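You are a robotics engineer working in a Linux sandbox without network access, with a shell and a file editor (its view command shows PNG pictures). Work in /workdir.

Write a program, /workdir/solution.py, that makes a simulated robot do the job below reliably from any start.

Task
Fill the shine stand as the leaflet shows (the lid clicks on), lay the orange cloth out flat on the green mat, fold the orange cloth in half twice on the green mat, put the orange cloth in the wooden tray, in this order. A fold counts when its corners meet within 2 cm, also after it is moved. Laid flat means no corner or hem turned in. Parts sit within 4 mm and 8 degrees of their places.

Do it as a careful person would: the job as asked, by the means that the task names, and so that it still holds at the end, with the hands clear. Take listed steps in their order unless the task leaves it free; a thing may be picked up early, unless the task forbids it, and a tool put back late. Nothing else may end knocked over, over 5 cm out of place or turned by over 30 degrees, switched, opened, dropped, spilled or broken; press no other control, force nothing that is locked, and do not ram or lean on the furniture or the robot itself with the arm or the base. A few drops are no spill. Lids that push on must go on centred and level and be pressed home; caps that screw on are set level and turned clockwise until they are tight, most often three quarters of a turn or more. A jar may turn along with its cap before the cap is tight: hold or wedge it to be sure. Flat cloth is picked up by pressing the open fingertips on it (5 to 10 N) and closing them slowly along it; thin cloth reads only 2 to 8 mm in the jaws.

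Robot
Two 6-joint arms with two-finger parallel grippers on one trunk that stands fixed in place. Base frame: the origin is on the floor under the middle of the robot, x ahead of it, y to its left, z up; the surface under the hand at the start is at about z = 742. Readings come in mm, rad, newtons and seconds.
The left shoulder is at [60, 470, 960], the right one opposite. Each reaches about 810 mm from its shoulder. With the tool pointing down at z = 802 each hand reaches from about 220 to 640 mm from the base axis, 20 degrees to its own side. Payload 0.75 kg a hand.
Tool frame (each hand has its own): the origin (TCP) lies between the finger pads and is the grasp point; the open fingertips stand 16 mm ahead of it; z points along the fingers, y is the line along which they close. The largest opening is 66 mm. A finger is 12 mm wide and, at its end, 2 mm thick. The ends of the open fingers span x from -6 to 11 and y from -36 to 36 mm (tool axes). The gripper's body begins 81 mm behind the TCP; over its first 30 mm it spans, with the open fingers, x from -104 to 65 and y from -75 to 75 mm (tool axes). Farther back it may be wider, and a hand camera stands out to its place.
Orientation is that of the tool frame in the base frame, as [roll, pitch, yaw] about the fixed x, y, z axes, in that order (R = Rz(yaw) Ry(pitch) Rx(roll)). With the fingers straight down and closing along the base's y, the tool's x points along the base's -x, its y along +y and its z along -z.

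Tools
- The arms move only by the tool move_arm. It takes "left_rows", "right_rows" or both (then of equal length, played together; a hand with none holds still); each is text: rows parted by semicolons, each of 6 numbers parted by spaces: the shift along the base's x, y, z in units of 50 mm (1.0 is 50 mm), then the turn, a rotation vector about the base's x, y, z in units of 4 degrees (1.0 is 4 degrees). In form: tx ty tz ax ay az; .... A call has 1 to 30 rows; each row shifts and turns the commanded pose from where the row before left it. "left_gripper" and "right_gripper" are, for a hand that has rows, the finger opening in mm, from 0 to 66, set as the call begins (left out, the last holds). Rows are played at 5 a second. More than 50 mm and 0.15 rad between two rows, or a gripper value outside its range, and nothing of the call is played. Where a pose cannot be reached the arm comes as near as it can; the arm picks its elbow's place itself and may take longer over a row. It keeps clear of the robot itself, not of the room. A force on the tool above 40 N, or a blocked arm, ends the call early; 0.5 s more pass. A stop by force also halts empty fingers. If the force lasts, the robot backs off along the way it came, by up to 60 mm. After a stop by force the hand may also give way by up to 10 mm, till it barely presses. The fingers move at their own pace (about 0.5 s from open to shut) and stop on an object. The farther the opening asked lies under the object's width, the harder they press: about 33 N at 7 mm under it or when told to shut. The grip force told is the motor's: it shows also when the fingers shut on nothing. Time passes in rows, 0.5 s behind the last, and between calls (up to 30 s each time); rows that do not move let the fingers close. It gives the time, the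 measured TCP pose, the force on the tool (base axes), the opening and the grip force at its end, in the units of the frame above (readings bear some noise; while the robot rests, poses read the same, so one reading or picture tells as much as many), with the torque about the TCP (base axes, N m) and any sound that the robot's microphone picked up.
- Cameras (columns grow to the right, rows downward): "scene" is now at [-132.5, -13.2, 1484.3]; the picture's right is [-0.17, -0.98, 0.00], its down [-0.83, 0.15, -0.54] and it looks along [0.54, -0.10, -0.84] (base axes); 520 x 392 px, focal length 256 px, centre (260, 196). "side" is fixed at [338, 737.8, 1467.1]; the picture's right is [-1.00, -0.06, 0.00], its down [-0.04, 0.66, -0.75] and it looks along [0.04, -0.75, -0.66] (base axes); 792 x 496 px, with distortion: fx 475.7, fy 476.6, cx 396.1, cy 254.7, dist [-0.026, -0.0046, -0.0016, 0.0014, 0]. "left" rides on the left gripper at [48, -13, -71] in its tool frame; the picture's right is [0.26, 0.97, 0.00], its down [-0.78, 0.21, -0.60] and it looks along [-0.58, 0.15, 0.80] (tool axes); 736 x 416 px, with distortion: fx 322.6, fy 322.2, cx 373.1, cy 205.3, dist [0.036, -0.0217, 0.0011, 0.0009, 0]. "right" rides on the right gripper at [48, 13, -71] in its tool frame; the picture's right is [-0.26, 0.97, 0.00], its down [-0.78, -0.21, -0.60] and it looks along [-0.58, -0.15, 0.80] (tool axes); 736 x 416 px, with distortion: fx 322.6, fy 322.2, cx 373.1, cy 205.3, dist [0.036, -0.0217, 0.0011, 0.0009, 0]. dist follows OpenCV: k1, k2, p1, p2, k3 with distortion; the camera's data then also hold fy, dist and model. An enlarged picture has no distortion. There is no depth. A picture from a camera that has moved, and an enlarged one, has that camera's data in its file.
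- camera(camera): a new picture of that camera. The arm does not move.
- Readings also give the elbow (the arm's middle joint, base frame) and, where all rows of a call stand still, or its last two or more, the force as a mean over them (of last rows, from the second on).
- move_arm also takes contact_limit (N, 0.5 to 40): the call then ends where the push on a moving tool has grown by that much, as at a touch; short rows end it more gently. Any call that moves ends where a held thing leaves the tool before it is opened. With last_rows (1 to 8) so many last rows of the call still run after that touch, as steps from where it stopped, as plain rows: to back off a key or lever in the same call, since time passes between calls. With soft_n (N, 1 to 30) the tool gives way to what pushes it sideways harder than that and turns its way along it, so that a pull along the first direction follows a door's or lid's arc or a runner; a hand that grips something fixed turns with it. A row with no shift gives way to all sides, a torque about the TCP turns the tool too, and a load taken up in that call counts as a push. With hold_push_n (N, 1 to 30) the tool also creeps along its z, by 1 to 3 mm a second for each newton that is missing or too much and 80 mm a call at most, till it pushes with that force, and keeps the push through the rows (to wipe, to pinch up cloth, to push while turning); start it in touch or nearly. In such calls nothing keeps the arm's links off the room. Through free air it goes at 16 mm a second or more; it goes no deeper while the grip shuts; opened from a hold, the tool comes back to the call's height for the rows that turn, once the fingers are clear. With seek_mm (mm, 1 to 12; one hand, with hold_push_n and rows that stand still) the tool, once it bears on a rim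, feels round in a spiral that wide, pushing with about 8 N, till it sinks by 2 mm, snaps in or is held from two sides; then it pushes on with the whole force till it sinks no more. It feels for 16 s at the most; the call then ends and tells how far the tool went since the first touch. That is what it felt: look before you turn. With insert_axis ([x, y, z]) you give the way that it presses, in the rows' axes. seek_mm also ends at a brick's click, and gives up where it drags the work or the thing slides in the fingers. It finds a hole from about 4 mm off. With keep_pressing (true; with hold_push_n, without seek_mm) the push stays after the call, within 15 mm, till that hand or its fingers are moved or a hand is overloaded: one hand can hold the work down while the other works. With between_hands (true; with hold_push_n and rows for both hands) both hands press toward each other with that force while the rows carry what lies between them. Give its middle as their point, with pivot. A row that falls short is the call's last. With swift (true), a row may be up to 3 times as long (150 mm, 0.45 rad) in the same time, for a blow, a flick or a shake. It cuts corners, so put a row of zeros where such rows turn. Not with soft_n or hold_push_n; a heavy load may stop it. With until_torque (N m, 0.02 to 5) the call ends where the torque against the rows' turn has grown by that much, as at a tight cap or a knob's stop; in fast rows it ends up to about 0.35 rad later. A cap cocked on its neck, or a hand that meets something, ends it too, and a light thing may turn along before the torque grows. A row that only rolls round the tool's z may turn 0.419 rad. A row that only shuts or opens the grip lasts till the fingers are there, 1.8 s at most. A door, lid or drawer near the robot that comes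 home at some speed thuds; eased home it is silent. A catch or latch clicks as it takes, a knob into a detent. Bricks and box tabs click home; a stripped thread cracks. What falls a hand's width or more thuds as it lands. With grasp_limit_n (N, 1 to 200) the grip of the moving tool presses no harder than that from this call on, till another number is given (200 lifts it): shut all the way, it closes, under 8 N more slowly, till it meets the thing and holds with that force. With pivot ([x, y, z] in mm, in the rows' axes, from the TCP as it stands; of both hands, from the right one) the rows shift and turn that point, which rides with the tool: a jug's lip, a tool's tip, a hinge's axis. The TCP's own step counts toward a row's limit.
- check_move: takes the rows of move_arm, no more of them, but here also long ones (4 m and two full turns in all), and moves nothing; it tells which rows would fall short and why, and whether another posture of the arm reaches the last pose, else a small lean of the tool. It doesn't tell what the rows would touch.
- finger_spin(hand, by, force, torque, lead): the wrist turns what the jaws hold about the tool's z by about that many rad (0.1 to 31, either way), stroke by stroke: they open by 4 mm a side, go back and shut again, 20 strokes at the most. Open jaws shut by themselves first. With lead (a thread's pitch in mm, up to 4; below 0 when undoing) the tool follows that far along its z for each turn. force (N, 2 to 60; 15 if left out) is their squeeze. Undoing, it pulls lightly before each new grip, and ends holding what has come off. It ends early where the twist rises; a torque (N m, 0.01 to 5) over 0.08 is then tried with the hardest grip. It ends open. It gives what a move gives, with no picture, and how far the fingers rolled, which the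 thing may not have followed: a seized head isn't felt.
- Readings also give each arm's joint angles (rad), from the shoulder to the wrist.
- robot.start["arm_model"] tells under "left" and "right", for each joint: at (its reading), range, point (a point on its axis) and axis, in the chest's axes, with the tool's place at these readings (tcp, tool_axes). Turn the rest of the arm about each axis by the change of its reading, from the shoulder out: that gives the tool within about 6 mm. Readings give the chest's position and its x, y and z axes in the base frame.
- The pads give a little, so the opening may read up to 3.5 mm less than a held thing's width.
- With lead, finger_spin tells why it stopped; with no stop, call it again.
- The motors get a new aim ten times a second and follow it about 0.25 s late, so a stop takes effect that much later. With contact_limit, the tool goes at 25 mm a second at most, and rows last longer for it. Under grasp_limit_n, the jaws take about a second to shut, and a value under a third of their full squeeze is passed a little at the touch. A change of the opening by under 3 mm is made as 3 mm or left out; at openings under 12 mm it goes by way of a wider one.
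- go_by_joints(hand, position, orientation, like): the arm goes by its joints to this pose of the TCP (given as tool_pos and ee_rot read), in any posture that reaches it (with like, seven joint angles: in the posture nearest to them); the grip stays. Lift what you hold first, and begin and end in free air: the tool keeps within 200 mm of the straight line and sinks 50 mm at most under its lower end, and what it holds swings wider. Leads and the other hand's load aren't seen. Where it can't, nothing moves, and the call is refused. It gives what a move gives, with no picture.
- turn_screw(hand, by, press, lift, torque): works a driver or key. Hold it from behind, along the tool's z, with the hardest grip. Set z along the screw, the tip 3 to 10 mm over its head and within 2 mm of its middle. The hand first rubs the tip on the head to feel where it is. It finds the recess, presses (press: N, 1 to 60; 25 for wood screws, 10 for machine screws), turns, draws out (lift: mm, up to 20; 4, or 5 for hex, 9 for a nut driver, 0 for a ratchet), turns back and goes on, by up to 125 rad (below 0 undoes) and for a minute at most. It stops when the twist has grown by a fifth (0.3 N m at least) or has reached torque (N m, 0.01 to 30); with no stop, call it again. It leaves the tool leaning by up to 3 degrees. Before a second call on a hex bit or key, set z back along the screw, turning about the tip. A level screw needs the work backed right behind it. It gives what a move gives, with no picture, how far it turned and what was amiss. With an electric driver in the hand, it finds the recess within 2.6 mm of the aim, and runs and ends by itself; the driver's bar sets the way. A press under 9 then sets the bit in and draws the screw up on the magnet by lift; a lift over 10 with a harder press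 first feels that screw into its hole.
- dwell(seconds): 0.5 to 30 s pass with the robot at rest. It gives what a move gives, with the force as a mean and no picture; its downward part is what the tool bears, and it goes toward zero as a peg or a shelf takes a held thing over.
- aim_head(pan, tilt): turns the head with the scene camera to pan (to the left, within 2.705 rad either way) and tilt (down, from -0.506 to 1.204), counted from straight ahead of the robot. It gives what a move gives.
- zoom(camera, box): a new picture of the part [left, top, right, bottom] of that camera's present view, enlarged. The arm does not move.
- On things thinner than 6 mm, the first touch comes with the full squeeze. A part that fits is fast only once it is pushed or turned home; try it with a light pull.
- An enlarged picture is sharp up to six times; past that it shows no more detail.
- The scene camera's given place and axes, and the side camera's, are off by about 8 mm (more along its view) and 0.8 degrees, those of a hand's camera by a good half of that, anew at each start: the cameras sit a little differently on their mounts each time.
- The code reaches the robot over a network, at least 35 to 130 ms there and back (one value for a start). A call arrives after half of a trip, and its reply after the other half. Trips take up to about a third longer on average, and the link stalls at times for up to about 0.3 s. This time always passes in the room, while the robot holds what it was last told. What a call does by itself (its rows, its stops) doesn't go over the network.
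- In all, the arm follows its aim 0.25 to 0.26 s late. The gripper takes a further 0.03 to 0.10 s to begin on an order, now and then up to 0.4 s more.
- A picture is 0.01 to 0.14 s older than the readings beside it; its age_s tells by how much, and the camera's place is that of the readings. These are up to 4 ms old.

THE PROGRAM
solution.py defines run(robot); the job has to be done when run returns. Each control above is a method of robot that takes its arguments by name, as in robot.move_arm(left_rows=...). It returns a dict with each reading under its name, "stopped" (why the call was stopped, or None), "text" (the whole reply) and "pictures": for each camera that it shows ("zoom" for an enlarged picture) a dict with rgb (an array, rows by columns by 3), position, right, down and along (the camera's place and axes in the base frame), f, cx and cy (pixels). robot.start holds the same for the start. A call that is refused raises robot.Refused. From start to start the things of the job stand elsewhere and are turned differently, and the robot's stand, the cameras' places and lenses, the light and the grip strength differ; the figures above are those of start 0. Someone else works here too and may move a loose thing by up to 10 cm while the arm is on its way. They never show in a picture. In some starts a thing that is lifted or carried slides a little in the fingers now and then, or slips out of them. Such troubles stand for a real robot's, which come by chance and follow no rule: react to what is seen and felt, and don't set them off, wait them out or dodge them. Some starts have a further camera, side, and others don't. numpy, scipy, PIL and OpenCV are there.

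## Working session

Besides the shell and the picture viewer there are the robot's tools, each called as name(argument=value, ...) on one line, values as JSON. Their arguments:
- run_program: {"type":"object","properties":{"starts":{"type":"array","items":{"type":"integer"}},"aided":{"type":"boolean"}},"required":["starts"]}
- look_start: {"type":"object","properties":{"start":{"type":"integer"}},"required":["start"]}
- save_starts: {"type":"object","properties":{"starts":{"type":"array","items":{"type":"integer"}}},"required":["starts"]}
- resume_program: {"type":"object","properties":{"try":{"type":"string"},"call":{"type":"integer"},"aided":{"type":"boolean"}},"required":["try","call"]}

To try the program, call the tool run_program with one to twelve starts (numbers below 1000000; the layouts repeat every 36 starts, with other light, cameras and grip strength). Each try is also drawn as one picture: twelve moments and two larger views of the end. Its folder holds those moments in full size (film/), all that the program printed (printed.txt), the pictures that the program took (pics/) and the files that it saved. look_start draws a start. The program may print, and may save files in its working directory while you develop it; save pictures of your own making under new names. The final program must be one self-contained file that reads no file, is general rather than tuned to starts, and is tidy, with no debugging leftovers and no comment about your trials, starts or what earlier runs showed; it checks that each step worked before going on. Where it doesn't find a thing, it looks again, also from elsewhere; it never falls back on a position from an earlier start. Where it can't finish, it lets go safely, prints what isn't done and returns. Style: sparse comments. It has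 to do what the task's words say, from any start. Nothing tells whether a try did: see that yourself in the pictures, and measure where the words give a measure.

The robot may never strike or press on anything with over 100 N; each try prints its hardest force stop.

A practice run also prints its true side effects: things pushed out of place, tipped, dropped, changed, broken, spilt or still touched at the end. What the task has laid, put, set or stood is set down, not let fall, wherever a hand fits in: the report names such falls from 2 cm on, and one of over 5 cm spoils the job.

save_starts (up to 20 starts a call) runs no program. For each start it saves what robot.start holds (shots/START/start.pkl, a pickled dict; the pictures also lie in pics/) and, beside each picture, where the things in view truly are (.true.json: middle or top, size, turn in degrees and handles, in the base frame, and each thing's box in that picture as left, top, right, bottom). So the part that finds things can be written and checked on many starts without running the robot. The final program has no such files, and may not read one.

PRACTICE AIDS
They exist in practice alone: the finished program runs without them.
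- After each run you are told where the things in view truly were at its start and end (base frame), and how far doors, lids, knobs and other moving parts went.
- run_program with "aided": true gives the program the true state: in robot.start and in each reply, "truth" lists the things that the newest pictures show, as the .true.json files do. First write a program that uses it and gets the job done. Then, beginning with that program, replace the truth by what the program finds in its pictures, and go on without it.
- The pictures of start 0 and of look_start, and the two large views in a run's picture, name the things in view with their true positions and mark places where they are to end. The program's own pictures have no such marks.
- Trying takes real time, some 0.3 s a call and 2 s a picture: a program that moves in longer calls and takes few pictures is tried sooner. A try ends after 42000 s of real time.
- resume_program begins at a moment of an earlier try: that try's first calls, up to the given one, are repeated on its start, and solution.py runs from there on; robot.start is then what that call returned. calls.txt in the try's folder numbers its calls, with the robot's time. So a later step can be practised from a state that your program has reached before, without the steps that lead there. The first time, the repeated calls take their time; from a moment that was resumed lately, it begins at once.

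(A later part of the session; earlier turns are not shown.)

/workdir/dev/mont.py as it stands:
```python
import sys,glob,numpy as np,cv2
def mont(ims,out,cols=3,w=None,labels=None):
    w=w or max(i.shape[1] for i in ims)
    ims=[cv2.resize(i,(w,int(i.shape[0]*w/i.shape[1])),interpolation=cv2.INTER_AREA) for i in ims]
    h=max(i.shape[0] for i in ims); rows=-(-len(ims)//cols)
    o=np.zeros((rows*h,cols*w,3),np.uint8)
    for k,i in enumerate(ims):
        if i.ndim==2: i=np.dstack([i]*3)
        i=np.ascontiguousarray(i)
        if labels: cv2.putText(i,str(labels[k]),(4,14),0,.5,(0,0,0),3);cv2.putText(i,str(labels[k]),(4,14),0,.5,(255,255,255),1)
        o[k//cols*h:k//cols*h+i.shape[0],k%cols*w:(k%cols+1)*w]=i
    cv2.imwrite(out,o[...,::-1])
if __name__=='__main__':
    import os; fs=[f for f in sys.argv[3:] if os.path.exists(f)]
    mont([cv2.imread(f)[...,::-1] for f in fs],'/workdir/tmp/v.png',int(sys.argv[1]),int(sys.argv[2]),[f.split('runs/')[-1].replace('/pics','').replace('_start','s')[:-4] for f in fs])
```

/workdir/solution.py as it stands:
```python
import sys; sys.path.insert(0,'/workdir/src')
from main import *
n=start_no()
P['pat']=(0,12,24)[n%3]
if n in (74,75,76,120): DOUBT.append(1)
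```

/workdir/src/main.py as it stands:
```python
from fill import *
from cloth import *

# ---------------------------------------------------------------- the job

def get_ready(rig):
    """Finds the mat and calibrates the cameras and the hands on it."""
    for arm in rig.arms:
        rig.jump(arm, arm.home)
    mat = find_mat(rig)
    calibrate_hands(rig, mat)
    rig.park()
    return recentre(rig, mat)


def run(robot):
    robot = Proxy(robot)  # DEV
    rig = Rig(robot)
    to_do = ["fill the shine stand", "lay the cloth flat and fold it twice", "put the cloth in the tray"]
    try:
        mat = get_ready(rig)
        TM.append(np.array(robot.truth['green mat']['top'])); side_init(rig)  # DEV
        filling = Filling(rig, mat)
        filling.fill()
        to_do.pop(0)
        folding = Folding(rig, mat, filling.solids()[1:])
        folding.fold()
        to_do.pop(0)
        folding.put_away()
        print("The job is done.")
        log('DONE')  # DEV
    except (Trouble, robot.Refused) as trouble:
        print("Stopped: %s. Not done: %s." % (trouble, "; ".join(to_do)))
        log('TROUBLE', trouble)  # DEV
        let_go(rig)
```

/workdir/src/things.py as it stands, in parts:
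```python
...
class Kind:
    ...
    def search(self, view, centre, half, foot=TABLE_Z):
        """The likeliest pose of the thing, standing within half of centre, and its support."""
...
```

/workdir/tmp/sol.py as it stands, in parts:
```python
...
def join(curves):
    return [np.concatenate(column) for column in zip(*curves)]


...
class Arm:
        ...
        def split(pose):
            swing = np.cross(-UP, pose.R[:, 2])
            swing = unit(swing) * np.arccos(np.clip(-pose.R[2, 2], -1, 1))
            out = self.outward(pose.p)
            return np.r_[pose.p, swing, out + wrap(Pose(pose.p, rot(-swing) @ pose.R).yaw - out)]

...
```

```bash
cd /workdir; cat dev/ab.py; for r in 077 078 079 080; do echo run $r; grep -h "^V" runs/${r}_start*/solution.py | sort -u; python3 dev/ab.py $r; done; grep -E "STOPPED" runs/081_start83/log.txt; sed -n '/ALL FILLED/,/SAY/p' runs/081_start156/log.txt | cut -c1-120; grep -E "TR (drift|low )" runs/081_start74/log.txt; python3 dev/mont.py 4 380 runs/081_start83/v_flat0.png runs/081_start74/v_lowl.png runs/081_start74/v_unpat.png runs/081_start156/v_{fold2,face,hr,h2,tray}.png
```

```text
"offsets NR-FR / NL-FL / mean(L)-mean(R) in the fold's frame, by stage"
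import glob,re,sys,numpy as np
J=lambda v:','.join('%d'%round(x) for x in v)
A={}
for d in sorted(sum([glob.glob('/workdir/runs/%s_*'%r) for r in sys.argv[1:]],[]),key=lambda d:list(map(int,re.findall(r'\d+',d)))):
    S={}
    for l in open(d+'/log.txt'):
        w=l.split(); m=re.search(r'\[\[.*?\]\]',l); c=m and np.array(eval(m.group(0)))
        if c is None or len(c)!=4 or w[0] not in('NOTE','TR'): continue
        k=w[1]
        if k=='fold1': c=np.c_[-c[:,1],c[:,0],c[:,2]]
        elif k in('face','r0','r1','r2','tow','tray'): c=np.c_[c[:,1],-c[:,0],c[:,2]]
        elif k not in('turn','up','held','sw1','apex','top','low','set','out','fold2'): continue
        S[k]=np.r_[(c[2]-c[1])[:2],(c[3]-c[0])[:2],((c[0]+c[3]-c[1]-c[2])/2)[:2]]
    for k in S: A.setdefault(k,[]).append(S[k])
for k,v in A.items():
    v=np.array(v); print('%6s'%k,len(v),*['%s %5.1f±%.1f'%a for a in zip(('Rx','Ry','Lx','Ly','dx','dy'),v.mean(0),v.std(0))],sep='  ')
run 077
V={k:dict(dy=-2) for k in (0,3,7,11,12,14)}
 fold1  8  Rx   3.0±2.8  Ry  -6.4±1.9  Lx   1.8±2.6  Ly   4.2±3.7  dx -294.5±0.8  dy  -3.3±5.8
  turn  8  Rx   2.9±3.0  Ry  -8.0±2.1  Lx   2.0±2.1  Ly   4.2±3.3  dx -293.6±1.8  dy  13.9±6.6
    up  8  Rx   2.8±2.7  Ry  -7.9±2.5  Lx   0.4±2.1  Ly   5.4±3.4  dx -296.8±1.3  dy   4.4±2.4
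  held  8  Rx   1.2±2.9  Ry -10.0±1.6  Lx  -1.0±2.6  Ly   7.8±1.2  dx -286.1±2.5  dy  29.8±2.5
   sw1  8  Rx   1.8±2.6  Ry  -9.2±2.1  Lx   2.0±1.9  Ly   6.8±3.6  dx -279.4±2.6  dy  22.5±4.8
  apex  8  Rx   2.2±3.2  Ry  -8.9±2.1  Lx   4.0±3.4  Ly   6.4±2.8  dx -231.9±1.9  dy   0.8±4.3
   top  8  Rx   0.9±3.3  Ry  -9.0±2.1  Lx   4.4±2.9  Ly   4.9±2.8  dx -126.9±4.9  dy  18.1±0.9
   low  8  Rx   0.6±3.0  Ry  -9.4±2.1  Lx  -2.0±2.8  Ly   0.9±3.0  dx  10.7±3.7  dy  19.8±1.3
   set  8  Rx  -0.1±3.3  Ry -11.8±1.8  Lx  -3.9±1.5  Ly   0.5±3.0  dx   5.5±2.9  dy  10.4±1.5
   out  8  Rx  -0.1±3.3  Ry -12.6±1.5  Lx  -3.0±3.7  Ly   6.1±2.8  dx   5.3±2.1  dy  -1.9±0.9
 fold2  8  Rx  -0.1±3.3  Ry -12.6±1.5  Lx  -3.0±3.7  Ly   6.1±2.8  dx   5.3±2.1  dy  -1.9±0.9
  face  8  Rx   1.4±3.4  Ry -12.6±1.8  Lx  -4.4±3.7  Ly   6.0±2.9  dx   5.9±2.7  dy  -1.8±2.1
    r0  8  Rx   1.6±3.1  Ry -12.8±1.9  Lx  -4.4±3.5  Ly   6.0±2.9  dx   5.9±2.7  dy  -1.9±1.9
    r1  8  Rx   1.8±3.1  Ry -12.9±1.9  Lx  -4.1±3.5  Ly   6.0±2.9  dx   5.8±2.7  dy  -1.9±1.9
    r2  8  Rx   1.5±3.3  Ry -12.9±1.9  Lx  -4.0±3.3  Ly   6.0±2.9  dx   5.6±2.6  dy  -2.1±1.8
   tow  8  Rx  -1.5±0.9  Ry -11.8±1.3  Lx   0.4±2.2  Ly   9.9±2.4  dx   2.6±1.9  dy  -2.8±2.2
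  tray  8  Rx  -3.4±1.1  Ry -11.9±1.1  Lx   1.5±4.5  Ly  11.1±2.6  dx   5.1±3.4  dy  -3.8±2.3
run 078
V={k:dict(dy=-12) for k in (0,3,7,11,12,14)}
 fold1  12  Rx   9.4±4.4  Ry  -0.6±3.1  Lx   6.9±3.9  Ly   0.1±3.8  dx -294.8±1.8  dy  -1.2±3.8
  turn  12  Rx   9.3±4.6  Ry  -1.4±3.2  Lx   6.6±3.6  Ly   0.6±3.6  dx -293.1±1.8  dy  13.5±7.1
    up  12  Rx   9.3±4.4  Ry  -0.9±3.4  Lx   5.9±3.2  Ly   2.2±3.3  dx -296.6±1.6  dy   5.2±3.7
  held  12  Rx   8.4±4.3  Ry  -2.9±3.2  Lx   4.8±3.6  Ly   5.6±1.3  dx -285.8±2.0  dy  31.5±4.0
   sw1  12  Rx   8.2±4.2  Ry  -2.1±3.2  Lx   7.0±2.8  Ly   3.8±1.7  dx -277.2±3.4  dy  19.8±6.3
  apex  12  Rx   8.5±4.2  Ry  -1.7±3.4  Lx   6.3±3.6  Ly   2.4±4.7  dx -235.5±2.5  dy  -6.0±4.9
   top  12  Rx   7.8±4.4  Ry  -3.3±2.7  Lx   2.8±1.7  Ly   2.7±4.9  dx -123.1±5.6  dy  21.3±2.7
   low  12  Rx   7.8±4.4  Ry  -3.6±2.8  Lx  -6.6±5.7  Ly   0.1±5.8  dx  12.9±4.3  dy  23.2±2.5
   set  12  Rx   7.7±4.5  Ry  -4.2±2.9  Lx  -8.4±6.4  Ly   0.4±5.1  dx   1.6±1.2  dy  15.5±2.7
   out  12  Rx   7.3±4.3  Ry  -5.7±2.6  Lx  -5.7±6.5  Ly   3.7±4.1  dx   1.3±2.4  dy   4.2±3.9
 fold2  12  Rx   7.3±4.3  Ry  -5.6±2.7  Lx  -5.8±6.3  Ly   4.0±4.9  dx   1.4±2.3  dy   4.1±4.0
  face  12  Rx   7.3±3.7  Ry  -5.5±2.5  Lx  -5.8±6.1  Ly   4.2±4.6  dx   2.2±2.4  dy   4.8±3.9
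    r0  12  Rx   7.5±4.1  Ry  -4.6±2.5  Lx  -6.0±5.5  Ly   3.4±5.0  dx   1.7±2.4  dy   4.8±3.9
    r1  12  Rx   7.4±4.0  Ry  -4.7±2.5  Lx  -5.8±5.5  Ly   3.7±5.0  dx   1.5±2.4  dy   4.7±3.9
    r2  12  Rx   7.7±3.8  Ry  -4.6±2.5  Lx  -5.4±5.6  Ly   4.1±5.4  dx   1.5±2.0  dy   4.5±3.8
   tow  12  Rx  -0.2±0.6  Ry  -6.0±2.1  Lx   0.1±2.6  Ly  10.5±3.2  dx  -1.7±4.4  dy   2.0±2.9
  tray  12  Rx  -0.3±1.0  Ry  -5.2±2.2  Lx  -0.1±3.0  Ly  10.8±2.9  dx  -3.0±6.8  dy   1.2±3.0
run 079
V={k:dict(arc=0.7) for k in (0,3,7,11,12,14)}
 fold1  10  Rx   7.5±1.1  Ry  -2.1±2.5  Lx   6.1±1.9  Ly   3.0±2.6  dx -294.7±1.0  dy  -2.4±4.5
  turn  10  Rx   7.4±1.0  Ry  -3.1±3.0  Lx   6.0±2.3  Ly   3.0±2.5  dx -292.8±1.2  dy  11.2±4.3
    up  10  Rx   7.1±0.9  Ry  -2.8±3.3  Lx   4.5±2.5  Ly   4.3±2.4  dx -296.5±0.8  dy   5.8±4.7
  held  10  Rx   6.3±1.8  Ry  -4.5±4.0  Lx   3.0±2.4  Ly   6.3±1.4  dx -285.9±1.7  dy  31.7±4.4
   sw1  10  Rx   6.7±1.6  Ry  -3.8±3.6  Lx   5.8±2.3  Ly   4.2±1.9  dx -277.2±2.7  dy  21.6±3.3
  apex  10  Rx   6.9±1.2  Ry  -3.3±3.6  Lx   6.4±1.6  Ly   4.1±1.7  dx -235.2±2.5  dy  -3.8±2.8
   low  10  Rx   5.8±2.2  Ry  -4.9±3.6  Lx  -6.6±2.6  Ly   0.0±1.8  dx   8.1±1.6  dy  23.2±2.5
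   set  10  Rx   5.3±2.3  Ry  -6.3±3.6  Lx  -7.8±2.9  Ly   0.8±1.5  dx   2.5±2.6  dy  15.2±4.0
   out  10  Rx   5.0±2.2  Ry  -7.6±3.6  Lx  -5.7±2.2  Ly   5.6±1.7  dx   1.9±3.4  dy   1.4±3.5
 fold2  10  Rx   5.0±2.2  Ry  -7.6±3.6  Lx  -5.7±2.2  Ly   5.6±1.7  dx   1.9±3.4  dy   1.4±3.5
  face  10  Rx   5.8±1.5  Ry  -7.8±3.1  Lx  -6.5±2.5  Ly   5.6±1.4  dx   2.6±3.2  dy   2.2±4.1
    r0  10  Rx   6.1±1.4  Ry  -7.4±3.4  Lx  -6.6±2.4  Ly   5.3±1.5  dx   2.5±2.9  dy   2.5±4.5
    r1  10  Rx   6.0±1.3  Ry  -7.5±3.4  Lx  -6.5±2.4  Ly   5.2±1.4  dx   2.5±3.0  dy   2.5±4.5
    r2  10  Rx   6.0±1.3  Ry  -7.6±3.2  Lx  -6.6±2.4  Ly   5.4±1.5  dx   2.4±2.8  dy   2.3±4.3
   tow  10  Rx  -0.7±0.6  Ry  -8.0±2.5  Lx  -1.3±1.0  Ly   9.3±1.4  dx   0.8±1.3  dy   1.9±4.1
  tray  10  Rx  -1.4±1.1  Ry  -7.2±2.5  Lx  -2.3±1.7  Ly   9.9±1.5  dx   2.1±2.0  dy   1.1±4.0
run 080
 fold1  10  Rx   7.3±2.0  Ry  -4.8±6.0  Lx   3.6±1.9  Ly   2.6±3.1  dx -294.8±0.9  dy  -3.1±4.2
  turn  10  Rx   7.3±1.5  Ry  -5.4±5.0  Lx   3.7±2.1  Ly   2.0±3.6  dx -293.8±1.5  dy  11.7±9.0
    up  10  Rx   7.4±1.4  Ry  -5.3±5.4  Lx   3.1±2.2  Ly   4.0±3.8  dx -296.1±0.6  dy   2.0±5.2
  held  10  Rx   5.6±1.8  Ry  -7.7±5.4  Lx   2.4±1.7  Ly   6.1±3.3  dx -285.0±3.0  dy  29.0±5.5
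   sw1  10  Rx   6.2±2.1  Ry  -6.2±5.8  Lx   4.3±2.1  Ly   6.0±2.7  dx -277.4±1.7  dy  23.5±5.9
  apex  10  Rx   6.6±2.0  Ry  -6.1±5.2  Lx   5.1±3.6  Ly   3.6±4.1  dx -233.8±1.7  dy  -0.5±6.3
   low  10  Rx   5.0±2.6  Ry  -7.0±4.9  Lx  -4.9±2.8  Ly  -0.3±3.5  dx   8.0±3.1  dy  22.6±3.6
   set  10  Rx   4.6±2.0  Ry  -9.1±5.0  Lx  -6.7±2.8  Ly   0.4±2.8  dx   2.2±1.6  dy  13.9±4.5
   out  10  Rx   3.9±2.0  Ry -10.7±5.0  Lx  -5.8±2.7  Ly   5.3±4.4  dx   1.4±1.9  dy  -0.3±3.0
 fold2  10  Rx   3.9±2.0  Ry -10.7±5.0  Lx  -5.8±2.7  Ly   5.3±4.4  dx   1.4±1.9  dy  -0.3±3.0
  face  10  Rx   5.4±1.6  Ry -10.0±5.3  Lx  -6.9±2.3  Ly   4.9±4.3  dx   2.4±1.7  dy  -0.2±3.3
    r0  10  Rx   5.5±1.2  Ry -10.1±5.3  Lx  -6.9±2.2  Ly   4.8±4.6  dx   2.1±1.9  dy  -0.1±3.0
    r1  10  Rx   5.5±1.2  Ry -10.1±5.3  Lx  -6.9±2.2  Ly   4.8±4.6  dx   2.1±1.9  dy  -0.1±3.0
    r2  10  Rx   5.5±1.2  Ry -10.1±5.3  Lx  -7.0±2.3  Ly   4.9±4.5  dx   2.0±1.8  dy  -0.1±2.9
   tow  10  Rx  -1.2±0.9  Ry  -9.2±5.5  Lx  -3.1±1.8  Ly   8.9±4.2  dx   0.3±1.2  dy  -1.9±4.0
  tray  10  Rx  -1.8±0.9  Ry  -8.9±5.2  Lx  -2.5±1.6  Ly   9.7±4.2  dx   0.6±2.0  dy  -2.9±3.8
STOPPED 290 stopped in row 13 (left hand): the held thing left the tool; the commanded pose is now the measured one
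STOPPED 338 stopped in row 17 (left hand): the force on the tool passed its limit at 98 N (the readings are from after the stop); the commanded pose is now the measured one
STOPPED 343 stopped in row 17 (left hand): the force on the tool passed its limit at 98 N (the readings are from after the stop); the commanded pose is now the measured one
ALL FILLED
state filled at call 175
still 1374 6
shut 185 l 5.8 2.2 -0.8 F-3 6 9 o2.3 r -1.5 0.7 0.3 F-1 0 10 o2.3
lift 186 l 4.7 4.0 -2.9 F0 0 -3 o2.3 r 1.4 2.2 0.2 F-1 1 -3 o2.3
NOTE flat0 FL,FR,NR,NL [[146,190,2],[160,-102,1],[-165,-148,1],[-204,142,1]] seen 
RESULT flat 0.96 [292,328,293,353]
state flat0 at call 195
still 1820 21
is_flat [298,338,290,355] [2,2,2,2] [85,92,96,83] 0 0.987
still 1800 7
is_flat [301,339,290,351] [2,2,2,2] [85,93,95,84] 0 0.989
SAY flatten the cloth does not lie flat
TR drift [-19,-6] [[13,165],[-16,210]]
TR low [[16,27,63],[-6,1,1],[1,2,2],[8,29,54]]
```

View /workdir/tmp/v.png

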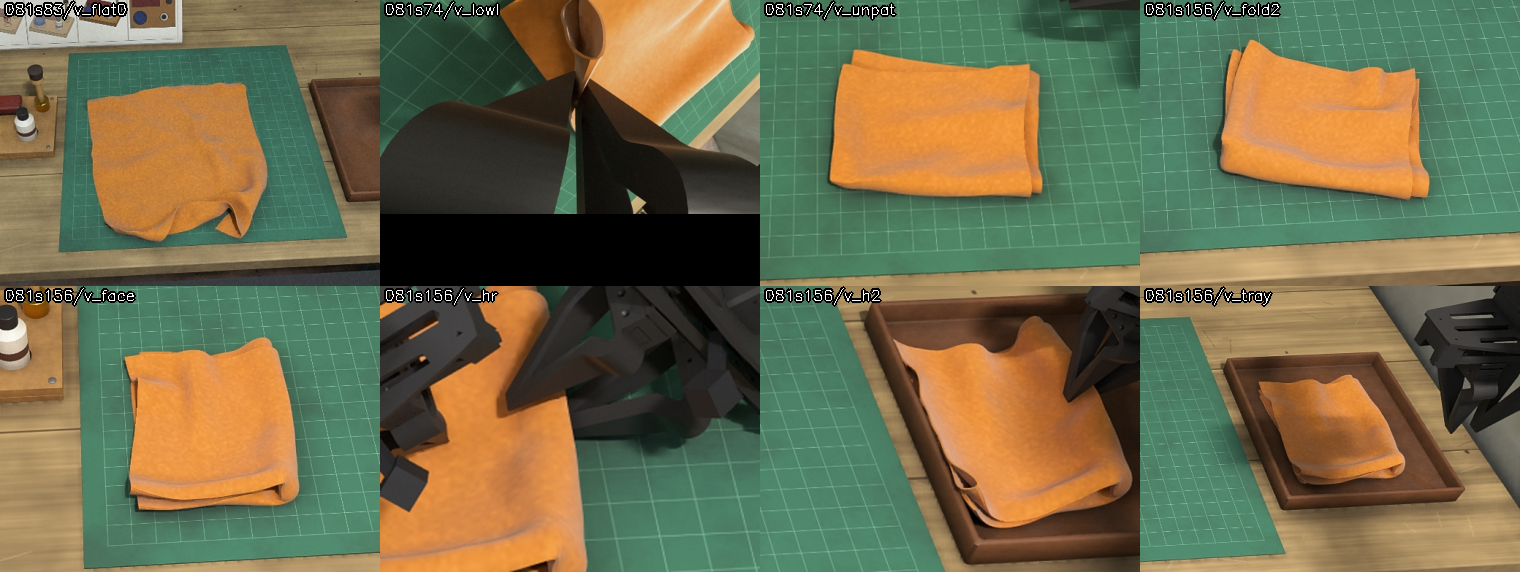

